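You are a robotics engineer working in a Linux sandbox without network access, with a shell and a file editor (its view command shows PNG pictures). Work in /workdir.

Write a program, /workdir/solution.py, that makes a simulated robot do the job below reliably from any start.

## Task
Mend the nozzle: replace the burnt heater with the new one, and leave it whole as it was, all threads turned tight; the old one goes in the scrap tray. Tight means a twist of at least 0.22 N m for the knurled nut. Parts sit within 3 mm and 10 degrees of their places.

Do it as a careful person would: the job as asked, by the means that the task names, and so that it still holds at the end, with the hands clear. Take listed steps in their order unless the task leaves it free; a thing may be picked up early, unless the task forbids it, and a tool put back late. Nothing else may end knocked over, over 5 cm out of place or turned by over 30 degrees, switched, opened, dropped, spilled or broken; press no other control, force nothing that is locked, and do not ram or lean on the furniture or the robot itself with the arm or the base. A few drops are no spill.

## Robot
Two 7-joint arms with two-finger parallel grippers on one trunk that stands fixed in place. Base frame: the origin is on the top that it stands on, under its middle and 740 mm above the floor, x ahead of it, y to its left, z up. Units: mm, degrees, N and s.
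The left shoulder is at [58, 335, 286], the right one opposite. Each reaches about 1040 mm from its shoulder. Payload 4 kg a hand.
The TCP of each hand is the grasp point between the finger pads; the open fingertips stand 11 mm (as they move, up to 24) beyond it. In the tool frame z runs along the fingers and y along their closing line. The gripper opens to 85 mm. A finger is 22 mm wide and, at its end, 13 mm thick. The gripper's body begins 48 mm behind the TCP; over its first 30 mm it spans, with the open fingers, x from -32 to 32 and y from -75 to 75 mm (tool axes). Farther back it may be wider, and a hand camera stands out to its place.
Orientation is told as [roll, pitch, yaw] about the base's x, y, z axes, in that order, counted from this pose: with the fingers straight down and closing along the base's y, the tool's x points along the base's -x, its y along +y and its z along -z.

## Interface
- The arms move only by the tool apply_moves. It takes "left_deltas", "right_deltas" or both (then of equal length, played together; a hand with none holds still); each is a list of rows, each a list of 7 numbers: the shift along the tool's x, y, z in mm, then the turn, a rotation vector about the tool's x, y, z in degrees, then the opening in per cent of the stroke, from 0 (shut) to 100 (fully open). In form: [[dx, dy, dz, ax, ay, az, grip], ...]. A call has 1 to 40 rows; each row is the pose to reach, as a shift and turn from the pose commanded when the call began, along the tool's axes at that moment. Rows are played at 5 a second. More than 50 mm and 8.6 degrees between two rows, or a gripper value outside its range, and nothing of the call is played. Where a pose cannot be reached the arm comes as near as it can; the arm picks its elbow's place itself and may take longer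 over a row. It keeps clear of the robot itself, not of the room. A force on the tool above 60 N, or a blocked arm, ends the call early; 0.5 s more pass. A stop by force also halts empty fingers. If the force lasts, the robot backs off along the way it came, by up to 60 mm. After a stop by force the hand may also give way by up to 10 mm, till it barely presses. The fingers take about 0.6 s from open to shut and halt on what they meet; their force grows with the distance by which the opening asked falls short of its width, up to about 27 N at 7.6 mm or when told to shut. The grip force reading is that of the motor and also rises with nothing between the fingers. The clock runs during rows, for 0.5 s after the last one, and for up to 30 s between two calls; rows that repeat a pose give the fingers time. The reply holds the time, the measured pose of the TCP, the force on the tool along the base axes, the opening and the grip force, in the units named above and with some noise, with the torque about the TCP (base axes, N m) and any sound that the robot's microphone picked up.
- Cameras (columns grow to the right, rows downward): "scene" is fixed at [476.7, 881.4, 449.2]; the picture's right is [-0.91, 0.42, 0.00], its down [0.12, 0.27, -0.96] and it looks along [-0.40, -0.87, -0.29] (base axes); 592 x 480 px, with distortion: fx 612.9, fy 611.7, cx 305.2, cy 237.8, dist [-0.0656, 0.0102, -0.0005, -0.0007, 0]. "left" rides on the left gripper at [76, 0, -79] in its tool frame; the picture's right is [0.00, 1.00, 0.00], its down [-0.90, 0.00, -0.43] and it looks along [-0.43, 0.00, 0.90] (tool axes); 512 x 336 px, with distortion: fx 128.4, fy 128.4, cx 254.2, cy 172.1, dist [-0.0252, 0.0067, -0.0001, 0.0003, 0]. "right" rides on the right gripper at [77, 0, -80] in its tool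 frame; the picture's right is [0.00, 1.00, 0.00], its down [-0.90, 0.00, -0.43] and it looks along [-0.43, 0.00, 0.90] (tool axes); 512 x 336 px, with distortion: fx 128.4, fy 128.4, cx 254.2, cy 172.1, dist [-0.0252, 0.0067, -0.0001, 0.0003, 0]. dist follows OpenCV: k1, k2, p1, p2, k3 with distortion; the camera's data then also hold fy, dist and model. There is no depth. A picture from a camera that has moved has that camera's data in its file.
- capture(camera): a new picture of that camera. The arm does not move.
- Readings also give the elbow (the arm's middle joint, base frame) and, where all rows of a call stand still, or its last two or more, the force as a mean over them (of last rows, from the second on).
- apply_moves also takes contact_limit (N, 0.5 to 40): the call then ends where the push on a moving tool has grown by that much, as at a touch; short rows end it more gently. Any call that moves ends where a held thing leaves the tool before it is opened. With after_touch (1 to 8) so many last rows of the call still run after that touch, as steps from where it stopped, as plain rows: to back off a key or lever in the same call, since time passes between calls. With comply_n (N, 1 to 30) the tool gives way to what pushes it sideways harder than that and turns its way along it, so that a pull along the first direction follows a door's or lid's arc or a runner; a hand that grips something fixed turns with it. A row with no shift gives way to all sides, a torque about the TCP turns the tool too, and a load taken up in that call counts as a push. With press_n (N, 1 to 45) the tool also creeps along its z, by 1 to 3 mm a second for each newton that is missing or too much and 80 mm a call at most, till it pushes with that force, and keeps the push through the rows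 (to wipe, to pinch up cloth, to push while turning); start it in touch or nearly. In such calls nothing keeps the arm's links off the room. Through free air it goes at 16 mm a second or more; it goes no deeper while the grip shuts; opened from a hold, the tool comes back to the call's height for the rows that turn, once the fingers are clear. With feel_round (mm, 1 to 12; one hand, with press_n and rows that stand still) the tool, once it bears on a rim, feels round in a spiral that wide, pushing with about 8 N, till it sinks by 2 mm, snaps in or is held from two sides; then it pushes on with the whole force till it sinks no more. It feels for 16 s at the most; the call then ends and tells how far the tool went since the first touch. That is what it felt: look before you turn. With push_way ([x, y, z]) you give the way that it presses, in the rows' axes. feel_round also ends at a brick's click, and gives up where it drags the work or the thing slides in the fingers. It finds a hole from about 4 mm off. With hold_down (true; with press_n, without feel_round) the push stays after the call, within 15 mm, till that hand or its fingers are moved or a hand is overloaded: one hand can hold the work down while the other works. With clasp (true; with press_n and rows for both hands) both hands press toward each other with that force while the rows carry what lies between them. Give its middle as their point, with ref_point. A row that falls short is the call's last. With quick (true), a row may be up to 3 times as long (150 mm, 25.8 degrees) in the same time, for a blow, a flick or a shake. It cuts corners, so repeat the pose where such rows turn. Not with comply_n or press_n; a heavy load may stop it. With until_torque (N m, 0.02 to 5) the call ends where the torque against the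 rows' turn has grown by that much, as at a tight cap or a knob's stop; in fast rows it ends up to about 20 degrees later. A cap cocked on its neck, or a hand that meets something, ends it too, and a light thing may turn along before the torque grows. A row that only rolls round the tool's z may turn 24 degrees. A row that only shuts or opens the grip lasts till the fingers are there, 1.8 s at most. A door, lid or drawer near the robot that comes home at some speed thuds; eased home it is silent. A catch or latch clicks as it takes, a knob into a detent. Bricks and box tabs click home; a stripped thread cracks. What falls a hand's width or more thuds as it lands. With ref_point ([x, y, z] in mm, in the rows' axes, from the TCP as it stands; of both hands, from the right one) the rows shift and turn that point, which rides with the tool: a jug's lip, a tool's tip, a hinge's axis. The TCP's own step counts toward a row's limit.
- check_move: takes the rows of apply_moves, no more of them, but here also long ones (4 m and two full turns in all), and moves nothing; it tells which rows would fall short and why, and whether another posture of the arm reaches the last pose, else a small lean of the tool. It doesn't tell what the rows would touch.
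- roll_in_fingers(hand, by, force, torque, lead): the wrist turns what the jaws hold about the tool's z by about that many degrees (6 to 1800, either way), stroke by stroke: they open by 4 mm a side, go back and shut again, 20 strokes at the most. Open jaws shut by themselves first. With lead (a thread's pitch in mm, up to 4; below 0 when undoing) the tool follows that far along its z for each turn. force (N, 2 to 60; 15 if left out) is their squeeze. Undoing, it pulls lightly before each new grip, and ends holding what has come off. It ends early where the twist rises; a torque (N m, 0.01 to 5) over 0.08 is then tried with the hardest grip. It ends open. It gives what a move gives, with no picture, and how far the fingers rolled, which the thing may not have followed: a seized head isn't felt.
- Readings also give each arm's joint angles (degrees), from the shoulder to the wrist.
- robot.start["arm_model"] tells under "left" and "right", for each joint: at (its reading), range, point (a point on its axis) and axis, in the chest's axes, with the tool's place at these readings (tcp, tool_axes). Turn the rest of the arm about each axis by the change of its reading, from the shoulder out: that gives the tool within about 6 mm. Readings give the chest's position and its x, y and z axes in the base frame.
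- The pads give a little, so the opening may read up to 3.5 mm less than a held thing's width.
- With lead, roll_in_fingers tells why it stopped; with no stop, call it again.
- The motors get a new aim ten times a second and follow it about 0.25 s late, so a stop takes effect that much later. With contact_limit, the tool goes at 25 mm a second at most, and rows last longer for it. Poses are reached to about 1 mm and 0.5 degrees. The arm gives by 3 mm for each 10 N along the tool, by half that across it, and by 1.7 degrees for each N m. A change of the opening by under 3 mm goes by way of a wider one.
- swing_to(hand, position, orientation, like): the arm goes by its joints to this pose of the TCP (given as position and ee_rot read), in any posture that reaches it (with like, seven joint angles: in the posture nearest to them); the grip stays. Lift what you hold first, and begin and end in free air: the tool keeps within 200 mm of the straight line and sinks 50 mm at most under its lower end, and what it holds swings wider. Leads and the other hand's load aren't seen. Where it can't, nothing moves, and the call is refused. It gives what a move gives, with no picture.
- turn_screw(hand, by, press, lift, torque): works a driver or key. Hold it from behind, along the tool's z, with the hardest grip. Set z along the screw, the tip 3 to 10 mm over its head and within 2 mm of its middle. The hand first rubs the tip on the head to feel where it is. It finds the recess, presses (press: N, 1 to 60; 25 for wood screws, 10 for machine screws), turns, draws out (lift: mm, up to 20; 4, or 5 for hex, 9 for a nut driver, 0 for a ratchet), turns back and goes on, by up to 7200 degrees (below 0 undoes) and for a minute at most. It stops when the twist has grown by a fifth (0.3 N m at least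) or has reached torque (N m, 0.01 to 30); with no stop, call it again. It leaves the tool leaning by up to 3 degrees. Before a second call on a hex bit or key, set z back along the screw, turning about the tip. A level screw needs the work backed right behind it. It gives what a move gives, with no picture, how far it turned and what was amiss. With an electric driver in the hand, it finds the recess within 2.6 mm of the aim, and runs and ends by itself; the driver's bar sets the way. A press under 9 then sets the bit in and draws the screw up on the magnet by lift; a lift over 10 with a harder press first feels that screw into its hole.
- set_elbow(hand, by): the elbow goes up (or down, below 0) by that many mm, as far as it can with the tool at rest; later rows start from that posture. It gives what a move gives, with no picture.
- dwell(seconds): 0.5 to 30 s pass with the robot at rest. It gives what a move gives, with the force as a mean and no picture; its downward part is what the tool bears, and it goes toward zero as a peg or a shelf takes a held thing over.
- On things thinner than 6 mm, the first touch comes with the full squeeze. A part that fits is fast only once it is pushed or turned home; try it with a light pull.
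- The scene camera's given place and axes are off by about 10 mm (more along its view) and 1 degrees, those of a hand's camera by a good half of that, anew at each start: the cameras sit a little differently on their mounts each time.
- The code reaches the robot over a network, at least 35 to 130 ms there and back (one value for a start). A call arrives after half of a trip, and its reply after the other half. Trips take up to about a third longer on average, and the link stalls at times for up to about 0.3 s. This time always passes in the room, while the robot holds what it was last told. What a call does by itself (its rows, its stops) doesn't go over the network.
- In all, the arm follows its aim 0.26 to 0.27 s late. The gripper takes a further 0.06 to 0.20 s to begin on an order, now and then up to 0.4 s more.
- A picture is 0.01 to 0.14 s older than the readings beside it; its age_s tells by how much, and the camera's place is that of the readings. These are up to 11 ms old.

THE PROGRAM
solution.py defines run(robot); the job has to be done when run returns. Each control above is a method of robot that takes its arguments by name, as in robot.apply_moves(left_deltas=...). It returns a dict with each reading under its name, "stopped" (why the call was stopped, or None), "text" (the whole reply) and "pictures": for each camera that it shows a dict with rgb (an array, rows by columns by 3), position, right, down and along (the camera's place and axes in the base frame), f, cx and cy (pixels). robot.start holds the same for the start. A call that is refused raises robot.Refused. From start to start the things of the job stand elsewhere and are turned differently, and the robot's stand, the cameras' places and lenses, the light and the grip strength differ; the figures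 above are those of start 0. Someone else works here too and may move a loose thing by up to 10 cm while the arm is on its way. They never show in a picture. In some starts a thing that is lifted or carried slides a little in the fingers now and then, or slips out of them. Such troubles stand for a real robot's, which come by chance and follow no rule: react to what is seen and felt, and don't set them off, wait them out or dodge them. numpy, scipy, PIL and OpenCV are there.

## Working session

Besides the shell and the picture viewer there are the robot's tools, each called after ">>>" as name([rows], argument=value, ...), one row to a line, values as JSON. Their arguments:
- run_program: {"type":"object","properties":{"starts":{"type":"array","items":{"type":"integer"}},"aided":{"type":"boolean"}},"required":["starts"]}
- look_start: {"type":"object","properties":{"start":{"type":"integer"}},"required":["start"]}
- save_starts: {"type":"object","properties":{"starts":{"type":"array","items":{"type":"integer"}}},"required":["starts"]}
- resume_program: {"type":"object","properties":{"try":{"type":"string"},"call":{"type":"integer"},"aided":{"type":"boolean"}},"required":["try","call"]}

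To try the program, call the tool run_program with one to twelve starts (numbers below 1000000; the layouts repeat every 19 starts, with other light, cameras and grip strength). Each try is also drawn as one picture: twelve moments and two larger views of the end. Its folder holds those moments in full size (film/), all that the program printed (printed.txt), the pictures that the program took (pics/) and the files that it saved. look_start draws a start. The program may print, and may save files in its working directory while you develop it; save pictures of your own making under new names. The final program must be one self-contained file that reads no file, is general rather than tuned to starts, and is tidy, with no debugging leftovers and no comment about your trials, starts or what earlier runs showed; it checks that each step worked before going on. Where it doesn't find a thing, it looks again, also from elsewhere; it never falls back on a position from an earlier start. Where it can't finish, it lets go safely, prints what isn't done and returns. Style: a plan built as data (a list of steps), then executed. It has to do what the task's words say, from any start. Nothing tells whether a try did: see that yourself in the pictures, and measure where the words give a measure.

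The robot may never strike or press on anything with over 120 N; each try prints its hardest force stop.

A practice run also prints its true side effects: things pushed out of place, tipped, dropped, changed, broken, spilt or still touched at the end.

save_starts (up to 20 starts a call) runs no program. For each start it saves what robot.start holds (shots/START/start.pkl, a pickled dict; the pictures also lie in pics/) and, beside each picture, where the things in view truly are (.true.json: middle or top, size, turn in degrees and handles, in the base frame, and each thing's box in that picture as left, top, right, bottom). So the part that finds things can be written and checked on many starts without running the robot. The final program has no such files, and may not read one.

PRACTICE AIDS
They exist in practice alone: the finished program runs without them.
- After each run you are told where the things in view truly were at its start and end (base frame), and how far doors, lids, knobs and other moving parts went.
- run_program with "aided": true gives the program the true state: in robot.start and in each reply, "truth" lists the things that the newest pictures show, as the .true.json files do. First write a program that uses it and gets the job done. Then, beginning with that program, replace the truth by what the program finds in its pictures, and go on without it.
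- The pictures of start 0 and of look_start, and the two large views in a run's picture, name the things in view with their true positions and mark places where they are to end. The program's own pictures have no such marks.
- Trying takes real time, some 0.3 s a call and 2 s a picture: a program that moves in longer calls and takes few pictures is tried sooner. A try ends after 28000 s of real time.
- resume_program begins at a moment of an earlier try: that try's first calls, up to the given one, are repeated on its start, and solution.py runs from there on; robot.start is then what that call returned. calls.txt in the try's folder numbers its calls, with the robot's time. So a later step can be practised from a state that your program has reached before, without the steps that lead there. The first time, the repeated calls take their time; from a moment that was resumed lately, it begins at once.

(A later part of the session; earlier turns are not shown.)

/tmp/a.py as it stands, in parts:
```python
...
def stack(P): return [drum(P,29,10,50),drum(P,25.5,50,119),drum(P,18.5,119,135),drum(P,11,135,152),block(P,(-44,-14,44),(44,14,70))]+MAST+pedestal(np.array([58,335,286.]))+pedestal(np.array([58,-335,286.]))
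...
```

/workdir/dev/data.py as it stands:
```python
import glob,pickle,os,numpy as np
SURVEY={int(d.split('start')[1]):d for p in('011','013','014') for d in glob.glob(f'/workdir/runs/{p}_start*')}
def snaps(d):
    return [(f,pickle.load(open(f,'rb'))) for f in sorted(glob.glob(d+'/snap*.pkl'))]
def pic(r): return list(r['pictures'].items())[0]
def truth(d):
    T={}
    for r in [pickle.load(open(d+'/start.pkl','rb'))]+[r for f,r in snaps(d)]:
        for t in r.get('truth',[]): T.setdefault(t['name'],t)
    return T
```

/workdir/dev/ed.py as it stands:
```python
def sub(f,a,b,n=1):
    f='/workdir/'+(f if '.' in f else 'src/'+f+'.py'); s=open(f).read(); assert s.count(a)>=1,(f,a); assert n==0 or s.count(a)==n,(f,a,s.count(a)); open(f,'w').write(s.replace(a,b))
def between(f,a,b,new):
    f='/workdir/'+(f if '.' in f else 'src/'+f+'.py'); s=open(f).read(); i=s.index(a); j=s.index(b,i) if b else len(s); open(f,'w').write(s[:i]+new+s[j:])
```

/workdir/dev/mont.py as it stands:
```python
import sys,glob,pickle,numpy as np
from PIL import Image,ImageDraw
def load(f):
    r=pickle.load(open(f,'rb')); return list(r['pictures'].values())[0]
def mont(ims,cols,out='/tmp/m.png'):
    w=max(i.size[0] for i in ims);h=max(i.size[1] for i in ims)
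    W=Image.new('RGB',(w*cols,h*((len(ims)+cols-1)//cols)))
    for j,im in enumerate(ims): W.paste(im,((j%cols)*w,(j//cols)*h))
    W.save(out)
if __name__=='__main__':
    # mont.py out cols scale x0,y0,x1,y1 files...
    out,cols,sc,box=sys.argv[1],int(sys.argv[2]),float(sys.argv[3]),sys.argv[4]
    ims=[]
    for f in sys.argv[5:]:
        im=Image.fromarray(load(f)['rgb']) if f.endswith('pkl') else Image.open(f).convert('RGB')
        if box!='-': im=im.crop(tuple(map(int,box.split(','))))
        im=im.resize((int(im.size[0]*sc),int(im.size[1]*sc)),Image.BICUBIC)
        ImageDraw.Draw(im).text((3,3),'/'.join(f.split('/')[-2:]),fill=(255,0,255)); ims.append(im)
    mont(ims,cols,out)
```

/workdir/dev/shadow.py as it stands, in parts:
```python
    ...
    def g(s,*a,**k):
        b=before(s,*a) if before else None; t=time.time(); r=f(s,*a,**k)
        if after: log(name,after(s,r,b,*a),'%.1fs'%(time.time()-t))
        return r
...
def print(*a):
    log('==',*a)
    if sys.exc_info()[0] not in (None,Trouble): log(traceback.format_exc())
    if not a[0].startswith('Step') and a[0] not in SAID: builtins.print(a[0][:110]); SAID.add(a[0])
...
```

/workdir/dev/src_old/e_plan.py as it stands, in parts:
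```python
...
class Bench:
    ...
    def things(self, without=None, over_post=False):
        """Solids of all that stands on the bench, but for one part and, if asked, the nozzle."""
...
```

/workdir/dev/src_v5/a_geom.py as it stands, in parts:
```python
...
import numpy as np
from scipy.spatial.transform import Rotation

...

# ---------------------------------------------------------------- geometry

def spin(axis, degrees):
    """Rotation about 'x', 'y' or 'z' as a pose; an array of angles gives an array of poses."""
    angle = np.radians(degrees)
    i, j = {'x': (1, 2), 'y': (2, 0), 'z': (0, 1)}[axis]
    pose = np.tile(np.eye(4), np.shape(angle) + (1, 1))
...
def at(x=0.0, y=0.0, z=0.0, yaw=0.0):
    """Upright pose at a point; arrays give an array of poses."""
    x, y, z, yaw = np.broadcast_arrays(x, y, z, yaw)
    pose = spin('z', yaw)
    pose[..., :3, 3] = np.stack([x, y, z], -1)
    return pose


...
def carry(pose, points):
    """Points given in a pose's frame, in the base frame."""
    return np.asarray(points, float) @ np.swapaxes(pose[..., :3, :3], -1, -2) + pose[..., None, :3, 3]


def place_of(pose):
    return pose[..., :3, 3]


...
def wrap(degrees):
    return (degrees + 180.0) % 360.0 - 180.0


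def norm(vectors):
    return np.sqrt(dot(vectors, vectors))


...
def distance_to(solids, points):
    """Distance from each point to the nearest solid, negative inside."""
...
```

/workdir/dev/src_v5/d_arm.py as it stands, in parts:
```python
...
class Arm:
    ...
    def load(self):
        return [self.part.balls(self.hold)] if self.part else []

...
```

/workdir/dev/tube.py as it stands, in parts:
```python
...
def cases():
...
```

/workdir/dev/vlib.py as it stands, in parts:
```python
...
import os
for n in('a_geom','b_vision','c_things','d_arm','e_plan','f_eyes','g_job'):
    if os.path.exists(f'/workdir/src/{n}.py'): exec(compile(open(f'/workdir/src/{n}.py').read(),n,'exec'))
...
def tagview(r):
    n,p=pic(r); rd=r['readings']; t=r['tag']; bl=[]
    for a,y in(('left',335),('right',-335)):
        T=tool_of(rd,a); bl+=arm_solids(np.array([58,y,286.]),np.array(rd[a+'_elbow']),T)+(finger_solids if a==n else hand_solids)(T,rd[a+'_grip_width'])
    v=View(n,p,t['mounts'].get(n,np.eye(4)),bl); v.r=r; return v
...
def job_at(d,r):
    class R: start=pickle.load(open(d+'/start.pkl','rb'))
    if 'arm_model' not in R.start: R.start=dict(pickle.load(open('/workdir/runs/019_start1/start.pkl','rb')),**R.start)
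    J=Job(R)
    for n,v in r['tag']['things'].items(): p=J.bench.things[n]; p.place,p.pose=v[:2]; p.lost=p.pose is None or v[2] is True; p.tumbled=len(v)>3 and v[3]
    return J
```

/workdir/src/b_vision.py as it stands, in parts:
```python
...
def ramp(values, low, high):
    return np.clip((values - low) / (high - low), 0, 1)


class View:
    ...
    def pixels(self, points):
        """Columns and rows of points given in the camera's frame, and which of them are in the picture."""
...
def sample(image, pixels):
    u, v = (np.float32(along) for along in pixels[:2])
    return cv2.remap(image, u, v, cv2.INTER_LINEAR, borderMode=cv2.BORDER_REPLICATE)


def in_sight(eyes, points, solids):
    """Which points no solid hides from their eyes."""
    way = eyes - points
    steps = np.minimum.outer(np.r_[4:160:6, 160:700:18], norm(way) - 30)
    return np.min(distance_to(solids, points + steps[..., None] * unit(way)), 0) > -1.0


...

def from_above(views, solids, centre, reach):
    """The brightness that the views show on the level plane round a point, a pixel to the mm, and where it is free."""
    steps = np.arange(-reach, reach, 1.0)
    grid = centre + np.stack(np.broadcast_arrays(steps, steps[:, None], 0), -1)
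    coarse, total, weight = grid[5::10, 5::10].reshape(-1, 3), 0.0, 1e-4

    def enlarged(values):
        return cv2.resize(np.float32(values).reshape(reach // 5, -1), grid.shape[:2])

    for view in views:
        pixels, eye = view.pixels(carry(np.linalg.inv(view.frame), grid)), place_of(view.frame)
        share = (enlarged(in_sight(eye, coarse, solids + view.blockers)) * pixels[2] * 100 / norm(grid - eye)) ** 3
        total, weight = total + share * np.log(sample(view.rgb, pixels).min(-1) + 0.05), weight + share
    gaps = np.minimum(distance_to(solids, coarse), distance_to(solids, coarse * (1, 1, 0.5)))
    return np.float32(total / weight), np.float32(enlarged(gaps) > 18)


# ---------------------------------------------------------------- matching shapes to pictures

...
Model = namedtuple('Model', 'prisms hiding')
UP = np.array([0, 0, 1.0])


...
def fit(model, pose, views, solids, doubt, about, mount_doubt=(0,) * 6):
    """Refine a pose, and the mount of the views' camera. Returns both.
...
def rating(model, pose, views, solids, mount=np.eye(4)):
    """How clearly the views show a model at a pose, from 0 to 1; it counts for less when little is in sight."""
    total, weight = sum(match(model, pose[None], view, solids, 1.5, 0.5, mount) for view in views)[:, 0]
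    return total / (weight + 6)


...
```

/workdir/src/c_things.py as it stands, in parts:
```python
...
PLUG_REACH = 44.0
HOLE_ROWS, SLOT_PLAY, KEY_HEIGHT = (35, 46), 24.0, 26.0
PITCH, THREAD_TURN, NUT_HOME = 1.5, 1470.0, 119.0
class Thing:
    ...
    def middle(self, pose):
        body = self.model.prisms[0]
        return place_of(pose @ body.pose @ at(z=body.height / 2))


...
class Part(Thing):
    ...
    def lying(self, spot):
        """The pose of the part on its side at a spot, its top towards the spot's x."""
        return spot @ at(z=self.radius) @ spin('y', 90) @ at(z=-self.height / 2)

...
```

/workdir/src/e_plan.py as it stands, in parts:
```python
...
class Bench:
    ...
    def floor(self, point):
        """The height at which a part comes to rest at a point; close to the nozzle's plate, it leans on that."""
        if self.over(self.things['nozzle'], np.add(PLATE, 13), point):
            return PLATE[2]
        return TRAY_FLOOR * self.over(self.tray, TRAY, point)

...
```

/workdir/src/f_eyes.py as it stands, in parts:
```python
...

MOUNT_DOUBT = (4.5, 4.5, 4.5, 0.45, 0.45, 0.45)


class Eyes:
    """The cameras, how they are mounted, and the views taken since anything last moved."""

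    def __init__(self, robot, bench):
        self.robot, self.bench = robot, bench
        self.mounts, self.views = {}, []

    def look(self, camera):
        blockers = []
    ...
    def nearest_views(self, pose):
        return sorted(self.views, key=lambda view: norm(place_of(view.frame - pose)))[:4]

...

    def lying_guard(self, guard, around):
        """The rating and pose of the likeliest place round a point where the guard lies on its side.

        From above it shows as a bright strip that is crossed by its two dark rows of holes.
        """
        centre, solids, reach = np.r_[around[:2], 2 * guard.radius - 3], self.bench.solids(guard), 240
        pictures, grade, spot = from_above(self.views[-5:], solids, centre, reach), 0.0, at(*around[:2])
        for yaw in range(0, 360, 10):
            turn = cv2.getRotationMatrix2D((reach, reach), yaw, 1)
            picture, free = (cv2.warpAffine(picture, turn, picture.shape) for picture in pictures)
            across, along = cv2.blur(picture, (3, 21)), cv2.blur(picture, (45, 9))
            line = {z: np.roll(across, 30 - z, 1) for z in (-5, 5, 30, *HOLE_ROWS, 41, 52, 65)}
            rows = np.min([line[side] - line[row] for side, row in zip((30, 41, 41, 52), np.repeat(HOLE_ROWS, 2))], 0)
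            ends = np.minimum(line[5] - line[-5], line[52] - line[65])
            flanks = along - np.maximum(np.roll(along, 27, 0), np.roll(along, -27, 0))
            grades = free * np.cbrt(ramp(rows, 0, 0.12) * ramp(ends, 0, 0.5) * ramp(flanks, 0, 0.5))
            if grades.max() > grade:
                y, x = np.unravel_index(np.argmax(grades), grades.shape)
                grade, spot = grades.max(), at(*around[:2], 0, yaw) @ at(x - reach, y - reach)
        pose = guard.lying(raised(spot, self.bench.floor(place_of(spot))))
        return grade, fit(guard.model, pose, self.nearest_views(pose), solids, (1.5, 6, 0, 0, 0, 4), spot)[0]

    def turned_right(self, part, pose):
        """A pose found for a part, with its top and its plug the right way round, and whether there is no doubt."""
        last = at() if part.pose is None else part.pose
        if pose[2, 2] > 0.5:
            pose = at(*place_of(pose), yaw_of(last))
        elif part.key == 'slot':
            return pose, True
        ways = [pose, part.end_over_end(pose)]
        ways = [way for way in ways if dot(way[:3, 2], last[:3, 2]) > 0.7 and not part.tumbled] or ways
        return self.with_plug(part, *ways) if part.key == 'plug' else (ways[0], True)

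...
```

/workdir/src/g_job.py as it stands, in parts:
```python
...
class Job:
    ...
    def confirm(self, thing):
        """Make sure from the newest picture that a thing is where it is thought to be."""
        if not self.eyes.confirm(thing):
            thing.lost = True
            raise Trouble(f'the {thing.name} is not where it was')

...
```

```bash
cd /workdir && export OMP_NUM_THREADS=1; cat > dev/t.py <<'EOF'
import pickle,numpy as np
D=sorted(pickle.load(open('/tmp/tube0.pkl','rb'))+pickle.load(open('/tmp/tube1.pkl','rb')),key=lambda x:x[0])
R=lambda v,a,b:np.clip((v-a)/(b-a),0,1)
S={'bmin':lambda f:f[:,0],'bmed':lambda f:f[:,1],'b2med':lambda f:f[:,4],
 'A':lambda f:np.sqrt(R(f[:,0]+f[:,1],0,.16))*np.sqrt(R(f[:,5],.05,.6)*R(f[:,7]+f[:,8],0.1,1.1))*R(f[:,9],.5,.2),
 'B':lambda f:np.sqrt(R(f[:,4],0,.08))*np.sqrt(R(f[:,5]+f[:,6],.05,1.)*R(f[:,7]+f[:,8],0.1,1.1))*R(f[:,9],.5,.2),
 'C':lambda f:np.sqrt(R(f[:,1],0,.08))*np.sqrt(R(f[:,5]+.5*f[:,6],.05,.8)*R(2*f[:,7]+f[:,8],0.1,1.4))*R(f[:,9],.4,.2)}
tot={k:0 for k in S}
for f,c,yaw,dist,F,P in D:
    if not len(F): continue
    near=(np.hypot(*(P[:,:2]-c[:2]).T)<15)&(np.abs((P[:,2]-yaw)%180-90)<16); far=np.hypot(*(P[:,:2]-c[:2]).T)>35
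    s=f'{f[14:17]} {f[-12:-8]} {dist:3.0f} '
    for k,fn in S.items():
        v=fn(F); a,b=v[near].max(initial=0),v[far].max(initial=0); tot[k]+=a>b
        if k in 'A B C': s+=f' {k} {a:.2f}/{b:.2f}'
    v=S['C'](F); k=np.argmax(v*~far); 
    if dist<300 or hash(f)%3==0: print(s,'err',(P[k,:2]-c[:2]).round(),(P[k,2]-yaw)%180-90,(F[k]*100).round().astype(int))
print(tot,len(D))
EOF
python dev/t.py
```

```text
029 036_ 339  A 0.19/0.18 B 0.66/0.00 C 0.74/0.25 err [-1. -4.] 1.0 [-6  6  3 -9  5 53 41 31 49 13]
029 049_ 374  A 0.46/0.00 B 0.59/0.00 C 0.62/0.00 err [ 1. -0.] -9.0 [ 2  4  4  1  3 41 57 32 68 18]
029 050_ 354  A 0.21/0.05 B 0.31/0.04 C 0.45/0.05 err [-1. -9.] 1.0 [-2  4  2 -4  3 59 33 21 22 18]
029 058_ 290  A 0.42/0.08 B 0.55/0.11 C 0.57/0.12 err [ 0. -4.] 1.0 [-7 14  9 -9 14 59 22 17 36 22]
029 066_ 335  A 0.38/0.24 B 0.76/0.18 C 0.80/0.30 err [ 0. -4.] 1.0 [-4  8  5 -6  8 63 40 25 42 19]
029 082_ 363  A 0.29/0.11 B 0.41/0.00 C 0.53/0.07 err [ 0. -4.] 1.0 [-2  6  4 -3  4 58 37 16 29 18]
029 087_ 400  A 0.00/0.00 B 0.00/0.00 C 0.00/0.00 err [  11. -198.] -39.0 [ -8  -1   1 -11  -1  13  30   4  40  33]
029 090_ 302  A 0.16/0.00 B 0.39/0.05 C 0.47/0.10 err [ 1. -6.] 11.0 [-5  4  4 -6  3 54 21 24 39 19]
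029 092_ 303  A 0.16/0.00 B 0.43/0.00 C 0.54/0.02 err [ 1. -6.] 11.0 [ -9   4   3 -11   3  55  23  29  37  18]
034 005_ 266  A 0.18/0.07 B 0.04/0.08 C 0.17/0.14 err [-10. -10.] -23.0 [-3  2  1 -3  0 51 19 26 35 22]
034 006_ 190  A 0.53/0.23 B 0.59/0.40 C 0.44/0.43 err [-18.  -9.] 7.0 [-2 11  7 -2  9 32 45 16 39 23]
034 07_r 154  A 0.00/0.14 B 0.00/0.28 C 0.00/0.23 err [ 95. -24.] 87.0 [ -3   4   4 -25  -2  36  31   5  16  80]
034 008_ 175  A 0.63/0.09 B 0.76/0.13 C 0.72/0.14 err [ 11. -10.] -23.0 [-2 11 10 -3 10 44 47 32 56 20]
034 009_ 312  A 0.00/0.00 B 0.00/0.00 C 0.00/0.00 err [  1. -15.] -33.0 [ 3  3  4  2  2 66 16 45 53 13]
034 011_ 280  A 0.55/0.00 B 0.86/0.00 C 0.90/0.00 err [12. -8.] -13.0 [-2  9  6 -3  8 58 39 32 55 18]
034 12_r 167  A 0.00/0.15 B 0.00/0.27 C 0.00/0.16 err [106. -49.] 87.0 [ -4   0   1 -30 -30  28  10   9  12  73]
034 013_ 186  A 0.63/0.22 B 0.69/0.31 C 0.62/0.32 err [12. -8.] -23.0 [ 1 10 10  1  9 47 50 24 60 23]
034 014_ 310  A 0.24/0.00 B 0.45/0.00 C 0.49/0.08 err [  7. -10.] -13.0 [-3  4  2 -5  3 59 27 22 57 23]
036 002_ 285  A 0.91/0.00 B 0.91/0.13 C 0.99/0.21 err [-3.  7.] 2.0 [ 6 11  9  5  9 73 43 44 49 15]
036 003_ 200  A 0.71/0.01 B 0.65/0.00 C 0.75/0.07 err [21. 15.] -8.0 [ 7  8  9  5  7 30 56 39 45 20]
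036 006_ 366  A 0.40/0.00 B 0.43/0.00 C 0.50/0.08 err [ 4. -1.] 2.0 [ 3  5  5  2  5 76 33 18 25  9]
036 017_ 388  A 0.74/0.49 B 0.86/0.49 C 0.84/0.49 err [-1.  8.] 2.0 [10 16 15 10 16 44 53 30 56 13]
036 018_ 322  A 0.70/0.00 B 0.80/0.09 C 0.81/0.07 err [-5. 11.] 2.0 [-1  8  6 -4  7 63 41 23 51 13]
036 019_ 200  A 0.57/0.10 B 0.66/0.06 C 0.67/0.07 err [-6.  7.] 12.0 [-1  8  8 -4  5 54 45 38 44 25]
036 020_ 200  A 0.99/0.06 B 0.99/0.14 C 0.99/0.16 err [2. 4.] 2.0 [ 6 13 11  6 11 61 40 40 71 20]
036 021_ 194  A 0.63/0.09 B 0.63/0.29 C 0.59/0.27 err [ 3. -8.] -8.0 [ 1  8  8  0  7 50 33 17 32 18]
036 023_ 194  A 0.81/0.00 B 0.81/0.15 C 0.79/0.12 err [ 1. -0.] 0.0 [ 9 15 15  7 12 75 36 33 59 23]
036 024_ 192  A 0.43/0.00 B 0.61/0.10 C 0.64/0.09 err [ 1. -0.] 0.0 [ 4  7  7  4  6 25 46 45 46 22]
036 025_ 196  A 0.69/0.13 B 0.78/0.44 C 0.74/0.44 err [ -5. -14.] 0.0 [-2 14  9 -3 13 57 38 35 59 23]
036 026_ 197  A 0.81/0.28 B 0.81/0.51 C 0.82/0.54 err [2. 4.] 0.0 [14 15 14 12 13 63 64 31 54 22]
036 028_ 203  A 0.61/0.00 B 0.62/0.00 C 0.69/0.00 err [ 1. -0.] 0.0 [ 2  9  9  0  5 57 48 28 66 25]
036 030_ 336  A 0.86/0.00 B 0.84/0.00 C 0.90/0.00 err [-1.  0.] 0.0 [ 7  8  8  7  7 79 43 30 57 14]
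036 031_ 370  A 0.26/0.00 B 0.40/0.00 C 0.51/0.00 err [-1.  0.] 0.0 [-2  4  2 -3  3 44 24 26 49 16]
036 036_ 298  A 0.92/0.00 B 0.92/0.00 C 0.87/0.00 err [-1.  0.] 0.0 [ 6 12 10  6 11 76 49 40 71 23]
036 039_ 196  A 0.85/0.00 B 0.85/0.09 C 0.84/0.13 err [-1.  0.] 0.0 [13 19 17 12 18 82 55 24 62 21]
036 040_ 194  A 0.76/0.12 B 0.76/0.18 C 0.76/0.24 err [ -6. -14.] 0.0 [-4 14 10 -4 14 59 42 38 61 22]
036 041_ 200  A 0.61/0.00 B 0.67/0.00 C 0.55/0.00 err [-1. -9.] 10.0 [-10  20  12 -16  19  39  49  28  39  25]
036 042_ 184  A 0.74/0.00 B 0.73/0.00 C 0.69/0.00 err [ 2. -1.] 0.0 [ 8 13 14  5  8 58 47 41 60 26]
036 043_ 229  A 0.86/0.00 B 0.91/0.00 C 0.94/0.00 err [0. 6.] 10.0 [-1  9  6 -3  7 75 32 38 67 21]
036 044_ 314  A 0.88/0.05 B 0.98/0.13 C 0.99/0.08 err [4. 9.] 0.0 [ 7  8  8  6  8 52 58 46 63 20]
036 045_ 330  A 0.62/0.00 B 0.62/0.04 C 0.61/0.09 err [2. 4.] 0.0 [ 5  5  6  4  5 74 33 15 61 13]
036 048_ 375  A 0.28/0.00 B 0.26/0.00 C 0.33/0.00 err [ 1. -0.] 0.0 [ 0  1  1 -1  0 46 49 31 40 11]
036 52_r 196  A 0.53/0.38 B 0.58/0.68 C 0.49/0.62 err [-2. -9.] 10.0 [ 2 31 22  1 30 37 46 42 43 28]
036 053_ 254  A 0.75/0.07 B 0.83/0.00 C 0.86/0.16 err [4. 9.] 0.0 [ 6  8  9  5  7 51 54 33 63 22]
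036 054_ 185  A 0.67/0.00 B 0.67/0.02 C 0.56/0.00 err [-2.  1.] 0.0 [15 19 19 14 18 85 43 29 64 28]
036 055_ 188  A 0.55/0.00 B 0.59/0.00 C 0.55/0.00 err [-6. -9.] -10.0 [-3 16 13 -8 15 74 24 35 36 27]
036 056_ 190  A 0.88/0.00 B 0.98/0.00 C 1.00/0.05 err [ 1. -0.] 0.0 [ 1 12 10  1 10 65 55 51 55 20]
036 057_ 176  A 0.71/0.00 B 0.71/0.11 C 0.69/0.12 err [3. 3.] -10.0 [ 7 14 12  3 11 57 36 38 44 24]
036 059_ 176  A 0.85/0.00 B 0.85/0.02 C 0.88/0.05 err [-2. -0.] 1.0 [10 17 16 10 15 68 50 28 54 19]
036 060_ 199  A 0.66/0.02 B 0.66/0.01 C 0.64/0.03 err [17.  1.] 11.0 [-5 11  6 -9 10 65 38 19 51 22]
036 61_r 178  A 0.77/0.07 B 0.80/0.15 C 0.91/0.14 err [-1.  5.] 1.0 [ 4  7  7  4  6 72 46 34 63 19]
036 62_r 180  A 0.23/0.00 B 0.24/0.00 C 0.33/0.01 err [1. 5.] 5.0 [-4  3  2 -5  1 68 21 28 38 26]
036 064_ 200  A 0.72/0.16 B 0.78/0.33 C 0.79/0.33 err [-14.  -1.] 5.0 [ 3 11 12  2  9 60 38 26 52 21]
036 065_ 198  A 0.68/0.06 B 0.68/0.15 C 0.67/0.21 err [15.  2.] 5.0 [ 0 17 14 -2 16 69 59 25 54 22]
036 067_ 233  A 0.00/0.02 B 0.00/0.11 C 0.00/0.10 err [20.  3.] 5.0 [-1  6  9 -2  6 54 59 19 58 18]
036 069_ 408  A 0.00/0.00 B 0.00/0.00 C 0.00/0.00 err [ -78. -199.] 15.0 [-1  0  1 -2  0 10 10  5  9 31]
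036 070_ 178  A 0.53/0.01 B 0.63/0.06 C 0.67/0.00 err [-5. -3.] 15.0 [-2 12 11 -3 10 46 38 24 34 17]
036 071_ 181  A 0.55/0.11 B 0.59/0.06 C 0.60/0.07 err [-5. -3.] 15.0 [-1  8  9 -2  6 43 36 28 35 22]
036 075_ 289  A 0.62/0.00 B 0.62/0.22 C 0.64/0.24 err [15.  4.] 5.0 [ 1  9  8 -1  7 62 55 20 58 18]
036 77_r 184  A 0.41/0.00 B 0.49/0.00 C 0.59/0.00 err [-11.   5.] -15.0 [-4  6  6 -5  4 72 44 16 45 22]
036 78_r 180  A 0.49/0.00 B 0.65/0.00 C 0.64/0.07 err [-0.  5.] -4.0 [ 0  8  7 -1  7 64 31 45 47 27]
036 079_ 189  A 0.52/0.12 B 0.62/0.00 C 0.54/0.22 err [-4.  0.] 6.0 [ 9 17 15  7 17 38 47 22 53 25]
036 080_ 200  A 0.62/0.10 B 0.62/0.19 C 0.54/0.26 err [15.  4.] 6.0 [ -6  17  11 -10  15  53  47  16  48  24]
036 081_ 198  A 0.62/0.16 B 0.61/0.33 C 0.53/0.30 err [-18.  -0.] -4.0 [-3 14  9 -4 14 61 21 20 48 23]
{'bmin': np.int64(70), 'bmed': np.int64(82), 'b2med': np.int64(86), 'A': np.int64(88), 'B': np.int64(87), 'C': np.int64(88)} 114
```

```bash
cd /workdir && export OMP_NUM_THREADS=1; cat > dev/t.py <<'EOF'
exec(open('/workdir/dev/ed.py').read())
between('b_vision','def from_above(','# ---------------------------------------------------------------- matching','''def tube_darkness(view, frame, radius, along, across):
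    """What a view shows of a tube that lies along a frame's x, by place across, line on the tube and place along.

    Twelve lines lie on the near side of its wall, then two just inside its flanks and two just outside them.
    """
    _, y, z = place_of(np.linalg.inv(frame) @ view.frame) - radius * UP
    y, across = y - across[:, None], across[:, None]
    angles = np.arctan2(y, z) + np.arccos(radius / np.hypot(y, z)) * np.r_[np.linspace(-0.7, 0.7, 12), -1, 1, -1, 1]
    radii = radius + np.r_[np.zeros(12), -2, -2, 2, 2]
    section = np.stack([0 * angles, across + radii * np.sin(angles), radius + radii * np.cos(angles)], -1)
    to_camera = np.linalg.inv(view.frame) @ frame
    points = np.float32(carry(to_camera, section.reshape(-1, 3)))[:, None] + np.float32(np.outer(along, to_camera[:3, 0]))
    return sample(view.maps['dark'], view.pixels(points)).reshape(len(across), 16, len(along))


''')
sub('b_vision',"UP = np.array([0, 0, 1.0])\n","")
sub('a_geom',"# ---------------------------------------------------------------- geometry\n\n","# ---------------------------------------------------------------- geometry\n\nUP = np.array([0, 0, 1.0])\n\n\n")
sub('c_things',"HOLE_ROWS, SLOT_PLAY, KEY_HEIGHT = (35, 46), 24.0, 26.0","HOLE_ROWS, SLOT_PLAY, KEY_HEIGHT = (35.5, 47.0), 24.0, 26.0")
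between('f_eyes','    def lying_guard(','    def turned_right(','''    def lying_guard(self, guard, around):
        """The rating and pose of the likeliest place round a point where the guard lies on its side."""
        solids = self.bench.solids(guard)
        _, spot = best_tube(guard, self.views[-1:], solids, at(*around[:2], 0, np.arange(0, 360, 12)), 230)
        spot[2, 3] = self.bench.floor(place_of(spot))
        views = self.nearest_views(spot)
        grade, spot = best_tube(guard, views, solids, spot @ at(yaw=np.arange(-24, 25, 4)), 60)
        return grade, fit(guard.model, guard.lying(spot), views, solids, (1, 4, 0, 0, 0, 2), spot)[0]

''')
sub('f_eyes','''class Eyes:''','''def best_tube(guard, views, solids, frames, reach):
    """The grade and spot where the views look most like the guard lying along the x of one of the frames.

    Its marks are two dark rows of holes in a plain wall, and the edges at its ends and flanks.
    """
    def edge(step):
        return np.abs(step) / (np.abs(step) + 0.3)

    def line(z):
        return np.roll(dark[:, :12], round((guard.height / 2 - z) / 1.45), -1).reshape(len(across), 3, 4, -1)

    along, across, guesses = np.arange(-reach, reach, 1.45), np.arange(-reach, reach, 3 + reach / 80), []
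    for frame in frames:
        middles = carry(frame, [(x, y, guard.radius) for y in across[::2] for x in along[::8]])
        total, weight = 0.0, 0.1
        for view in views:
            dark, eye = tube_darkness(view, frame, guard.radius, along, across), place_of(view.frame)
            holes = [line(z).mean(2) - np.maximum(line(z - 5.8).mean(2), line(z + 5.8).mean(2)) for z in HOLE_ROWS]
            foot, wall, top = (edge(line(z + 3) - line(z - 3)).mean(2) for z in (1, 41, guard.height - 1))
            flanks = uniform_filter1d(edge(dark[:, 12:14] - dark[:, 14:]), 31)
            outline = (top.mean(1) + top.min(1) + foot.mean(1) - 0.1) * (flanks.sum(1) + flanks.min(1) - 0.1)
            grades = np.sqrt(ramp(np.median(np.min(holes, 0), 1), 0, 0.16) * ramp(outline, 0, 1.8))
            seen = (distance_to(solids, middles) > 18) & view.pixels(carry(np.linalg.inv(view.frame), middles))[2]
            share = (seen & in_sight(eye, middles + 20 * UP, solids + view.blockers)) * (200 / norm(middles - eye)) ** 2
            share = cv2.resize(share.reshape(len(across[::2]), -1), grades.shape[::-1])
            total, weight = total + share * grades * ramp(wall.mean(1), 0.4, 0.2), weight + share
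        grades = total / weight * (np.abs(along) < reach - 35)
        y, x = np.unravel_index(np.argmax(grades), grades.shape)
        guesses.append((grades[y, x], frame @ at(along[x], across[y])))
    return max(guesses, key=lambda guess: guess[0])


class Eyes:''')
sub('a_geom',"from scipy.spatial.transform import Rotation","from scipy.ndimage import uniform_filter1d\nfrom scipy.spatial.transform import Rotation")
EOF
python dev/t.py; cat > dev/lg2.py <<'EOF'
# lying-guard detector on recorded sequences
exec(open('/workdir/dev/vlib.py').read())
import glob
for spec in sys.argv[1:]:
    d,a,b=spec.split(':'); d=glob.glob('/workdir/runs/'+d+'*')[0]; views=[]
    for f in sorted(glob.glob(d+'/snap*.pkl'))[int(a):int(b)]:
        r=pickle.load(open(f,'rb')); v=tagview(r)
        if r['tag']['fresh']: views=[]
        views=views[-13:]+[v]; t=r['known']['heat guard']
        if v.camera=='scene' or r['tag']['hold'] or r['tag']['things']['guard'][0]=='post': continue
        J=job_at(d,r); J.eyes.views=views; g=J.bench.things['guard']; c=np.array(t['centre']); t0=time.time()
        gr,p=J.eyes.lying_guard(g,c+(50,-70,0))
        print(f[14:17],f[-12:-4],len(views),'d%3.0f'%norm(place_of(v.frame)-c),'tilt',t.get('tilt'),'grade %.2f'%gr,'err',(g.middle(p)-c)[:2].round(),'yaw %.0f'%wrap(np.degrees(np.arctan2(p[1,2],p[0,2]))-t['yaw']-90),'%.1fs'%(time.time()-t0),flush=True)
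EOF
python dev/lg2.py 036:2:45 > /tmp/a0 2>&1 & python dev/lg2.py 036:45:90 029_start205:24:36 > /tmp/a1 2>&1; wait; cat /tmp/a0 /tmp/a1
```

```text
036 002_left 1 d285 tilt 90 grade 0.83 err [-4.  9.] yaw -0 5.3s
036 003_left 2 d200 tilt 90 grade 0.70 err [2. 1.] yaw 1 5.3s
036 004_left 3 d340 tilt 90 grade 0.58 err [1. 1.] yaw 0 5.6s
036 005_left 4 d318 tilt 90 grade 0.64 err [1. 2.] yaw -0 6.3s
036 006_left 5 d366 tilt 90 grade 0.61 err [1. 1.] yaw -0 5.7s
036 007_left 6 d425 tilt 90 grade 0.02 err [-131.   18.] yaw -46 5.5s
036 08_right 7 d399 tilt 90 grade 0.01 err [ 40. 184.] yaw 106 5.7s
036 009_left 8 d452 tilt 90 grade 0.04 err [ 51. 111.] yaw -140 5.6s
036 10_right 9 d474 tilt 90 grade 0.01 err [96.  0.] yaw -112 5.3s
036 011_left 10 d353 tilt 90 grade 0.60 err [1. 2.] yaw -0 5.7s
036 12_right 11 d511 tilt 90 grade 0.01 err [16. 49.] yaw -98 5.2s
036 013_left 12 d318 tilt 90 grade 0.68 err [2. 1.] yaw 0 5.6s
036 014_left 13 d320 tilt 90 grade 0.59 err [2. 1.] yaw 0 5.6s
036 015_left 14 d308 tilt 90 grade 0.58 err [2. 2.] yaw -1 5.8s
036 016_left 14 d349 tilt 90 grade 0.62 err [2. 2.] yaw -1 5.7s
036 017_left 14 d388 tilt 90 grade 0.55 err [0. 0.] yaw 0 5.7s
036 018_left 14 d322 tilt 90 grade 0.55 err [0. 0.] yaw 0 5.8s
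036 019_left 14 d200 tilt 90 grade 0.61 err [0. 0.] yaw -0 5.8s
036 020_left 14 d200 tilt 90 grade 0.34 err [12. 33.] yaw 174 6.5s
036 021_left 1 d194 tilt 90 grade 0.72 err [-0.  1.] yaw 0 4.4s
036 023_left 1 d194 tilt 90 grade 0.52 err [-22.  10.] yaw -169 5.2s
036 024_left 2 d192 tilt 90 grade 0.24 err [12.  1.] yaw 106 5.5s
036 025_left 1 d196 tilt 90 grade 0.68 err [0. 1.] yaw -0 5.5s
036 026_left 1 d197 tilt 90 grade 0.88 err [1. 0.] yaw -1 5.7s
036 028_left 2 d203 tilt 90 grade 0.77 err [ 2. -1.] yaw 2 6.2s
036 029_left 3 d333 tilt 90 grade 0.62 err [ 1. -0.] yaw 2 6.6s
036 030_left 4 d336 tilt 90 grade 0.62 err [1. 1.] yaw 2 6.0s
036 031_left 5 d370 tilt 90 grade 0.68 err [1. 2.] yaw 1 5.9s
036 032_left 6 d460 tilt 90 grade 0.02 err [-68.  50.] yaw 83 6.1s
036 033_left 7 d374 tilt 90 grade 0.68 err [1. 2.] yaw 1 5.9s
036 034_left 8 d431 tilt 90 grade 0.56 err [1. 1.] yaw 2 5.7s
036 35_right 9 d478 tilt 90 grade 0.64 err [1. 1.] yaw 2 5.8s
036 036_left 10 d298 tilt 90 grade 0.54 err [1. 1.] yaw 1 5.9s
036 37_right 11 d488 tilt 90 grade 0.01 err [  50. -121.] yaw -72 6.2s
036 038_left 12 d321 tilt 90 grade 0.59 err [1. 1.] yaw 1 7.1s
036 039_left 1 d196 tilt 90 grade 0.90 err [1. 3.] yaw 1 5.3s
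036 040_left 1 d194 tilt 90 grade 0.90 err [ 2. 10.] yaw 4 5.2s
036 041_left 2 d200 tilt 90 grade 0.55 err [1. 2.] yaw 4 6.0s
036 042_left 1 d184 tilt 90 grade 0.50 err [ 7. 10.] yaw -13 5.9s
036 043_left 2 d229 tilt 90 grade 0.57 err [2. 0.] yaw 2 6.3s
036 044_left 3 d314 tilt 90 grade 0.43 err [2. 0.] yaw 2 6.4s
036 045_left 1 d330 tilt 90 grade 0.52 err [4. 4.] yaw 1 5.5s
036 046_left 2 d307 tilt 90 grade 0.72 err [2. 1.] yaw -1 5.4s
036 047_left 3 d467 tilt 90 grade 0.04 err [-12.  88.] yaw -44 5.9s
036 048_left 4 d375 tilt 90 grade 0.46 err [3. 2.] yaw -1 6.6s
036 049_left 5 d465 tilt 90 grade 0.57 err [2. 1.] yaw -0 5.7s
036 50_right 6 d493 tilt 90 grade 0.51 err [3. 2.] yaw -1 5.9s
036 52_right 2 d196 tilt 90 grade 0.60 err [1. 0.] yaw 5 4.8s
036 053_left 3 d254 tilt 90 grade 0.59 err [ 0. -1.] yaw 2 4.9s
036 054_left 1 d185 tilt 90 grade 0.69 err [-1. -1.] yaw -5 4.6s
036 055_left 1 d188 tilt 90 grade 0.71 err [-1.  2.] yaw 0 4.6s
036 056_left 2 d190 tilt 90 grade 0.45 err [1. 3.] yaw 2 4.6s
036 057_left 1 d176 tilt 90 grade 0.73 err [ 2. -0.] yaw 1 4.4s
036 059_left 1 d176 tilt 90 grade 0.68 err [-1. -1.] yaw -0 4.4s
036 060_left 2 d199 tilt 90 grade 0.36 err [ 5. 22.] yaw -178 5.1s
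036 61_right 1 d178 tilt 90 grade 0.75 err [-1.  1.] yaw 1 4.7s
036 62_right 1 d180 tilt 90 grade 0.70 err [-1.  0.] yaw 0 4.8s
036 064_left 2 d200 tilt 90 grade 0.88 err [-6. -0.] yaw 1 4.9s
036 065_left 3 d198 tilt 90 grade 0.87 err [1. 1.] yaw 1 5.7s
036 066_left 4 d332 tilt 90 grade 0.79 err [2. 0.] yaw 2 5.7s
036 067_left 5 d233 tilt 90 grade 0.76 err [1. 0.] yaw 1 5.8s
036 068_left 6 d472 tilt 90 grade 0.68 err [1. 1.] yaw 1 5.9s
036 069_left 7 d408 tilt 90 grade 0.58 err [1. 0.] yaw 1 5.9s
036 070_left 1 d178 tilt 90 grade 0.69 err [ 9. -2.] yaw -8 5.1s
036 071_left 1 d181 tilt 90 grade 0.68 err [-0. -2.] yaw 2 5.0s
036 072_left 2 d311 tilt 90 grade 0.61 err [-0. -1.] yaw -1 5.9s
036 073_left 3 d327 tilt 90 grade 0.50 err [0. 0.] yaw -1 6.8s
036 074_left 4 d331 tilt 90 grade 0.50 err [ 0. -0.] yaw -1 6.6s
036 075_left 5 d289 tilt 90 grade 0.45 err [0. 1.] yaw -1 5.8s
036 076_left 6 d468 tilt 90 grade 0.29 err [-18.  17.] yaw -157 6.1s
036 77_right 1 d184 tilt 90 grade 0.79 err [ 0. 26.] yaw 178 5.1s
036 78_right 1 d180 tilt 90 grade 0.70 err [-2.  2.] yaw -5 4.9s
036 079_left 2 d189 tilt 90 grade 0.34 err [-0. 26.] yaw 171 5.1s
036 080_left 1 d200 tilt 90 grade 0.76 err [-1.  1.] yaw 1 4.7s
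036 081_left 1 d198 tilt 90 grade 0.73 err [-1.  1.] yaw 1 4.6s
029 024_left 1 d351 tilt 90 grade 0.45 err [2. 1.] yaw -177 5.3s
029 025_left 2 d400 tilt 90 grade 0.04 err [ 167. -216.] yaw 140 6.0s
029 026_left 3 d468 tilt 90 grade 0.03 err [  62. -275.] yaw -161 6.8s
029 027_left 4 d351 tilt 90 grade 0.83 err [1. 0.] yaw -180 7.6s
029 028_left 5 d404 tilt 90 grade 0.07 err [ 130. -172.] yaw -13 7.1s
029 029_left 6 d375 tilt 90 grade 0.07 err [-22.  95.] yaw 105 6.8s
029 030_left 7 d422 tilt 90 grade 0.05 err [  50. -170.] yaw -128 7.2s
029 031_left 8 d304 tilt 90 grade 0.60 err [1. 1.] yaw 179 6.5s
029 032_left 9 d393 tilt 90 grade 0.60 err [1. 1.] yaw 179 6.4s
029 033_left 10 d344 tilt 90 grade 0.02 err [42. 60.] yaw 155 6.0s
029 034_left 11 d327 tilt 90 grade 0.58 err [1. 1.] yaw -180 5.5s
029 035_left 12 d593 tilt 90 grade 0.03 err [ 30. -21.] yaw 88 5.8s
```

```bash
cd /workdir && export OMP_NUM_THREADS=1; cat > dev/t.py <<'EOF'
exec(open('/workdir/dev/ed.py').read())
between('f_eyes','def best_tube(','class Eyes:','''def best_tube(guard, views, solids, frames, reach):
    """The grade and spot where the views look most like the guard lying along the x of one of the frames."""
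    along, across, guesses = np.arange(-reach, reach, TUBE_STEP), np.arange(-reach, reach, 3 + reach / 80), []
    for frame in frames:
        middles = carry(frame, [(x, y, guard.radius) for y in across[::2] for x in along[::8]])
        total, weight, free = 0.0, 0.1, distance_to(solids, middles) > 18
        for view in views:
            eye, grades = place_of(view.frame), guard_marks(tube_darkness(view, frame, guard.radius, along, across))
            seen = view.pixels(carry(np.linalg.inv(view.frame), middles))[2] & free
            seen[seen] = in_sight(eye, middles[seen] + 20 * UP, solids + view.blockers)
            share = cv2.resize((seen * 200 / norm(middles - eye)).reshape(len(across[::2]), -1), grades.shape[::-1]) ** 2
            total, weight = total + share * grades, weight + share
        grades = total / weight * (np.abs(along) < reach - 35)
        y, x = np.unravel_index(np.argmax(grades), grades.shape)
        guesses.append((grades[y, x], frame @ at(along[x], across[y])))
    return max(guesses, key=lambda guess: guess[0])


def guard_marks(dark):
    """Grade each place on a tube's lines as the guard's middle: two rows of holes in a plain wall, ends and flanks."""
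    def edge(step):
        return np.abs(step) / (np.abs(step) + 0.3)

    def line(z):
        return np.roll(dark[:, :12], round((30 - z) / TUBE_STEP), -1)

    def thirds(z):
        return line(z).reshape(len(dark), 3, 4, -1).mean(2)

    holes = np.min([thirds(z) - np.maximum(thirds(z - 5.8), thirds(z + 5.8)) for z in HOLE_ROWS], 0)
    foot, slot, wall, top = (np.sort(edge(line(z + 3) - line(z - 3)), 1) for z in (1, 23, 41, 59))
    ends = top.mean(1) + foot.mean(1) + 2 * (top - slot)[:, :5].mean(1)
    flanks = uniform_filter1d(edge(dark[:, 12:14] - dark[:, 14:]), 31)
    outline = ramp(ends, 0.1, 1.5) * ramp(flanks.sum(1) + flanks.min(1), 0.1, 1.2)
    return np.sqrt(ramp(np.median(holes, 1), 0, 0.16) * outline) * ramp(wall.mean(1), 0.4, 0.2)


''')
sub('f_eyes',"0.45, 0.45, 0.45)\n","0.45, 0.45, 0.45)\nTUBE_STEP = 1.45\n")
sub('f_eyes',"best_tube(guard, self.views[-1:]","best_tube(guard, self.views[-2:]")
EOF
python dev/t.py; sed -i 's/^    for f in sorted(glob.glob(d+.\/snap\*.pkl.))\[int(a):int(b)\]:/    for f in sorted(glob.glob(d+"\/snap*.pkl"))[int(a):int(b)]:/' dev/lg2.py
python dev/lg2.py 036:2:5 036:19:29 036:39:46 029_start205:24:29 > /tmp/a0 2>&1 & python dev/lg2.py 036:52:66 036:70:72 036:77:90 034:2:15 > /tmp/a1 2>&1; wait; cat /tmp/a0 /tmp/a1
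```

```text
036 002_left 1 d285 tilt 90 grade 0.83 err [-4.  9.] yaw -0 5.0s
036 003_left 2 d200 tilt 90 grade 0.75 err [2. 1.] yaw 1 10.2s
036 004_left 3 d340 tilt 90 grade 0.73 err [1. 1.] yaw 0 12.9s
036 019_left 1 d200 tilt 90 grade 0.86 err [-0.  0.] yaw -0 6.2s
036 020_left 2 d200 tilt 90 grade 0.51 err [0. 1.] yaw -0 10.9s
036 021_left 1 d194 tilt 90 grade 0.77 err [-3.  6.] yaw 1 5.7s
036 023_left 1 d194 tilt 90 grade 0.90 err [4. 7.] yaw -1 3.9s
036 024_left 2 d192 tilt 90 grade 0.69 err [ 2. -0.] yaw 1 7.9s
036 025_left 1 d196 tilt 90 grade 0.77 err [4. 8.] yaw -7 2.4s
036 026_left 1 d197 tilt 90 grade 0.90 err [ 4. 11.] yaw -5 2.3s
036 028_left 2 d203 tilt 90 grade 0.82 err [ 2. -1.] yaw 2 6.7s
036 039_left 1 d196 tilt 90 grade 0.87 err [ -6. -14.] yaw -3 2.5s
036 040_left 1 d194 tilt 90 grade 0.91 err [ 2. 10.] yaw 4 2.2s
036 041_left 2 d200 tilt 90 grade 0.59 err [1. 2.] yaw 4 5.4s
036 042_left 1 d184 tilt 90 grade 0.56 err [ 7. 10.] yaw -13 2.5s
036 043_left 2 d229 tilt 90 grade 0.61 err [2. 0.] yaw 2 5.8s
036 044_left 3 d314 tilt 90 grade 0.52 err [2. 0.] yaw 2 6.2s
036 045_left 4 d330 tilt 90 grade 0.43 err [2. 0.] yaw 2 6.4s
029 024_left 1 d351 tilt 90 grade 0.52 err [2. 1.] yaw -177 3.1s
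029 025_left 2 d400 tilt 90 grade 0.52 err [2. 1.] yaw -177 6.4s
029 026_left 3 d468 tilt 90 grade 0.00 err [ 60. -17.] yaw -0 7.3s
029 027_left 4 d351 tilt 90 grade 0.79 err [1. 0.] yaw -180 7.9s
029 028_left 5 d404 tilt 90 grade 0.79 err [ 1. -0.] yaw -179 6.7s
036 52_right 1 d196 tilt 90 grade 0.61 err [1. 4.] yaw 1 3.9s
036 053_left 2 d254 tilt 90 grade 0.63 err [2. 7.] yaw -1 6.9s
036 054_left 1 d185 tilt 90 grade 0.80 err [ 1. 10.] yaw 8 4.1s
036 055_left 1 d188 tilt 90 grade 0.71 err [-1.  2.] yaw 0 4.0s
036 056_left 2 d190 tilt 90 grade 0.45 err [1. 3.] yaw 2 7.3s
036 057_left 1 d176 tilt 90 grade 0.81 err [ 2. -0.] yaw 1 3.6s
036 059_left 1 d176 tilt 90 grade 0.77 err [-1. -1.] yaw -0 3.2s
036 060_left 2 d199 tilt 90 grade 0.44 err [0. 1.] yaw -0 6.1s
036 61_right 1 d178 tilt 90 grade 0.57 err [-1.  1.] yaw 1 3.5s
036 62_right 1 d180 tilt 90 grade 0.70 err [-1.  0.] yaw 0 4.0s
036 064_left 2 d200 tilt 90 grade 0.90 err [-6. -0.] yaw 1 7.0s
036 065_left 3 d198 tilt 90 grade 0.91 err [1. 1.] yaw 1 8.3s
036 070_left 1 d178 tilt 90 grade 0.71 err [ 9. -2.] yaw -8 2.5s
036 071_left 1 d181 tilt 90 grade 0.79 err [-0. -2.] yaw 2 2.5s
036 77_right 1 d184 tilt 90 grade 0.85 err [-1.  2.] yaw -4 3.6s
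036 78_right 1 d180 tilt 90 grade 0.72 err [-2.  2.] yaw -5 3.9s
036 079_left 2 d189 tilt 90 grade 0.39 err [-1.  1.] yaw -5 4.8s
036 080_left 1 d200 tilt 90 grade 0.88 err [-1.  1.] yaw 1 2.4s
036 081_left 1 d198 tilt 90 grade 0.77 err [-4.  1.] yaw 3 2.3s
034 002_left 1 d346 tilt 75 grade 0.01 err [-205. -201.] yaw 83 1.8s
034 003_left 2 d391 tilt 75 grade 0.20 err [57. 14.] yaw 94 5.7s
034 004_left 3 d374 tilt 75 grade 0.37 err [ 2. -7.] yaw -21 6.7s
034 005_left 4 d266 tilt 75 grade 0.21 err [-12.  -5.] yaw -15 5.7s
034 006_left 5 d190 tilt 75 grade 0.43 err [11. -7.] yaw -7 6.3s
034 07_right 1 d154 tilt 75 grade 0.29 err [46. 86.] yaw -81 3.2s
034 008_left 2 d175 tilt 75 grade 0.37 err [12. -8.] yaw -18 5.6s
034 009_left 3 d312 tilt 75 grade 0.33 err [ 9. -8.] yaw -17 6.1s
034 010_left 4 d306 tilt 75 grade 0.28 err [10. -9.] yaw -16 8.0s
034 011_left 5 d280 tilt 75 grade 0.34 err [12. -8.] yaw -18 7.4s
034 12_right 1 d167 tilt 75 grade 0.04 err [62. 70.] yaw -0 3.4s
034 013_left 2 d186 tilt 75 grade 0.39 err [13. -9.] yaw -15 5.9s
034 014_left 3 d310 tilt 75 grade 0.34 err [13. -9.] yaw -14 8.3s
```

```bash
cd /workdir && export OMP_NUM_THREADS=1; cat > dev/t.py <<'EOF'
exec(open('/workdir/dev/tube.py').read().split("if __name__")[0])
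for d,f,r,t in cases():
    v=tagview(r); c=np.array(t['centre']); 
    if norm(place_of(v.frame)-c)>235 or t['tilt']!=90 or v.camera not in r['tag']['mounts']: continue
    J=job_at(d,r); g=J.bench.things['guard']; J.eyes.views=[v]; J.eyes.mounts=r['tag']['mounts']; g.lost=False; s=''
    for off in(0,3,-3):
        g.pose=g.lying(at(*c[:2],0,t['yaw']+90)@at(0,off)); ok=J.eyes.confirm(g); s+=f" {ok} {(g.middle(g.pose)-c)[:2].round()} {rating(g.model,g.pose,[v],J.bench.solids(g)):.2f}"
    print(f[14:17],f[-12:-4],s)
EOF
python dev/t.py > /tmp/a0 2>&1 &
cat > dev/t2.py <<'EOF'
exec(open('/workdir/dev/vlib.py').read())
import glob
for d in sorted(glob.glob('/workdir/runs/029_start2*')):
    s=''
    for f in sorted(glob.glob(d+'/snap*.pkl')):
        r=pickle.load(open(f,'rb')); t=r['known'].get('heat guard')
        if not t or 'scene' in f or r['tag']['hold'] or r['tag']['things']['guard'][0]!='bench' or t.get('tilt',0)>20: continue
        v=tagview(r); c=np.array(t['centre'])
        if norm(place_of(v.frame)-c)>330: continue
        J=job_at(d,r); J.eyes.views=[v]; g=J.bench.things['guard']; gr,p=J.eyes.lying_guard(g,c); s+=' %.2f(%d)'%(gr,norm(g.middle(p)-c))
    print(d[-3:],s,flush=True)
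EOF
python dev/t2.py > /tmp/a1 2>&1; wait; cat /tmp/a0 /tmp/a1
```

```text
036 003_left  True [2. 3.] 0.35 True [2. 2.] 0.35 True [2. 2.] 0.35
036 019_left  True [0. 0.] 0.38 True [0. 0.] 0.38 True [0. 0.] 0.38
036 020_left  True [1. 1.] 0.40 True [1. 1.] 0.40 True [1. 1.] 0.40
036 021_left  True [-0.  1.] 0.37 True [-0.  1.] 0.37 True [-0.  1.] 0.37
036 023_left  True [2. 1.] 0.38 True [2. 1.] 0.38 True [4. 8.] 0.39
036 024_left  True [ 2. -1.] 0.30 True [ 2. -1.] 0.30 True [ 2. -1.] 0.30
036 025_left  True [ 0. -0.] 0.44 True [ 0. -0.] 0.44 True [0. 0.] 0.44
036 026_left  True [ 1. -0.] 0.40 True [ 1. -0.] 0.40 True [3. 7.] 0.29
036 028_left  True [2. 1.] 0.30 True [2. 1.] 0.31 True [2. 1.] 0.30
036 039_left  True [-0.  1.] 0.40 True [-0.  0.] 0.40 True [-0.  1.] 0.40
036 040_left  True [0. 2.] 0.36 True [-0.  0.] 0.36 True [0. 2.] 0.36
036 041_left  True [2. 2.] 0.29 True [2. 1.] 0.30 True [2. 2.] 0.30
036 042_left  True [2. 0.] 0.30 True [ 2. -0.] 0.30 True [2. 0.] 0.30
036 043_left  True [1. 1.] 0.37 True [1. 1.] 0.36 True [1. 1.] 0.36
036 054_left  True [-1.  2.] 0.30 True [-2.  1.] 0.31 True [-1.  1.] 0.31
036 055_left  True [-1.  2.] 0.32 True [-0.  1.] 0.33 True [-1.  2.] 0.32
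036 056_left  True [ 1. -2.] 0.30 True [ 1. -2.] 0.30 True [ 1. -2.] 0.30
036 057_left  True [ 2. -0.] 0.30 True [ 2. -0.] 0.30 True [2. 0.] 0.30
036 059_left  True [-1. -1.] 0.31 True [-1. -1.] 0.31 True [-1. -1.] 0.31
036 060_left  True [1. 2.] 0.32 True [1. 2.] 0.32 True [1. 2.] 0.32
036 064_left  True [-0.  0.] 0.42 True [-0.  0.] 0.42 True [0. 0.] 0.42
036 065_left  True [1. 1.] 0.36 True [1. 1.] 0.36 True [1. 1.] 0.36
036 067_left  True [0. 1.] 0.44 True [ 0. -2.] 0.35 True [ 2. -1.] 0.34
036 070_left  True [ 0. -2.] 0.28 True [-0. -2.] 0.28 True [ 0. -2.] 0.28
036 071_left  True [-0. -1.] 0.28 True [-0. -1.] 0.28 True [-0. -1.] 0.28
036 079_left  True [-0. -1.] 0.31 True [-1. -1.] 0.31 True [-0. -1.] 0.31
036 080_left  True [-0.  2.] 0.33 True [-0.  2.] 0.33 True [-0.  2.] 0.33
036 081_left  True [-7.  2.] 0.28 True [-7.  2.] 0.28 True [-6.  2.] 0.28
200  0.21(201) 0.23(121) 0.27(194) 0.23(7) 0.15(19) 0.36(206) 0.21(202)
201  0.41(110) 0.21(137) 0.23(133) 0.10(288) 0.22(24) 0.35(120)
202  0.33(22) 0.07(137) 0.01(41) 0.20(18)
203  0.12(135) 0.19(211) 0.31(26) 0.19(175) 0.10(218) 0.10(114)
204  0.30(73) 0.28(110) 0.27(107) 0.18(132) 0.32(66)
205  0.26(64) 0.11(144) 0.11(120) 0.36(71)
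206  0.10(103) 0.41(238) 0.15(51) 0.15(50) 0.15(22) 0.09(190) 0.14(17) 0.11(78)
207  0.20(175) 0.11(36) 0.10(80)
208  0.23(169) 0.02(183) 0.12(175)
209  0.21(184) 0.34(122) 0.26(200)
210  0.36(139) 0.21(128) 0.15(132) 0.20(52) 0.37(133) 0.59(46) 0.36(144) 0.20(14) 0.15(189) 0.24(38) 0.22(142)
211  0.14(171) 0.22(32) 0.17(19)
```

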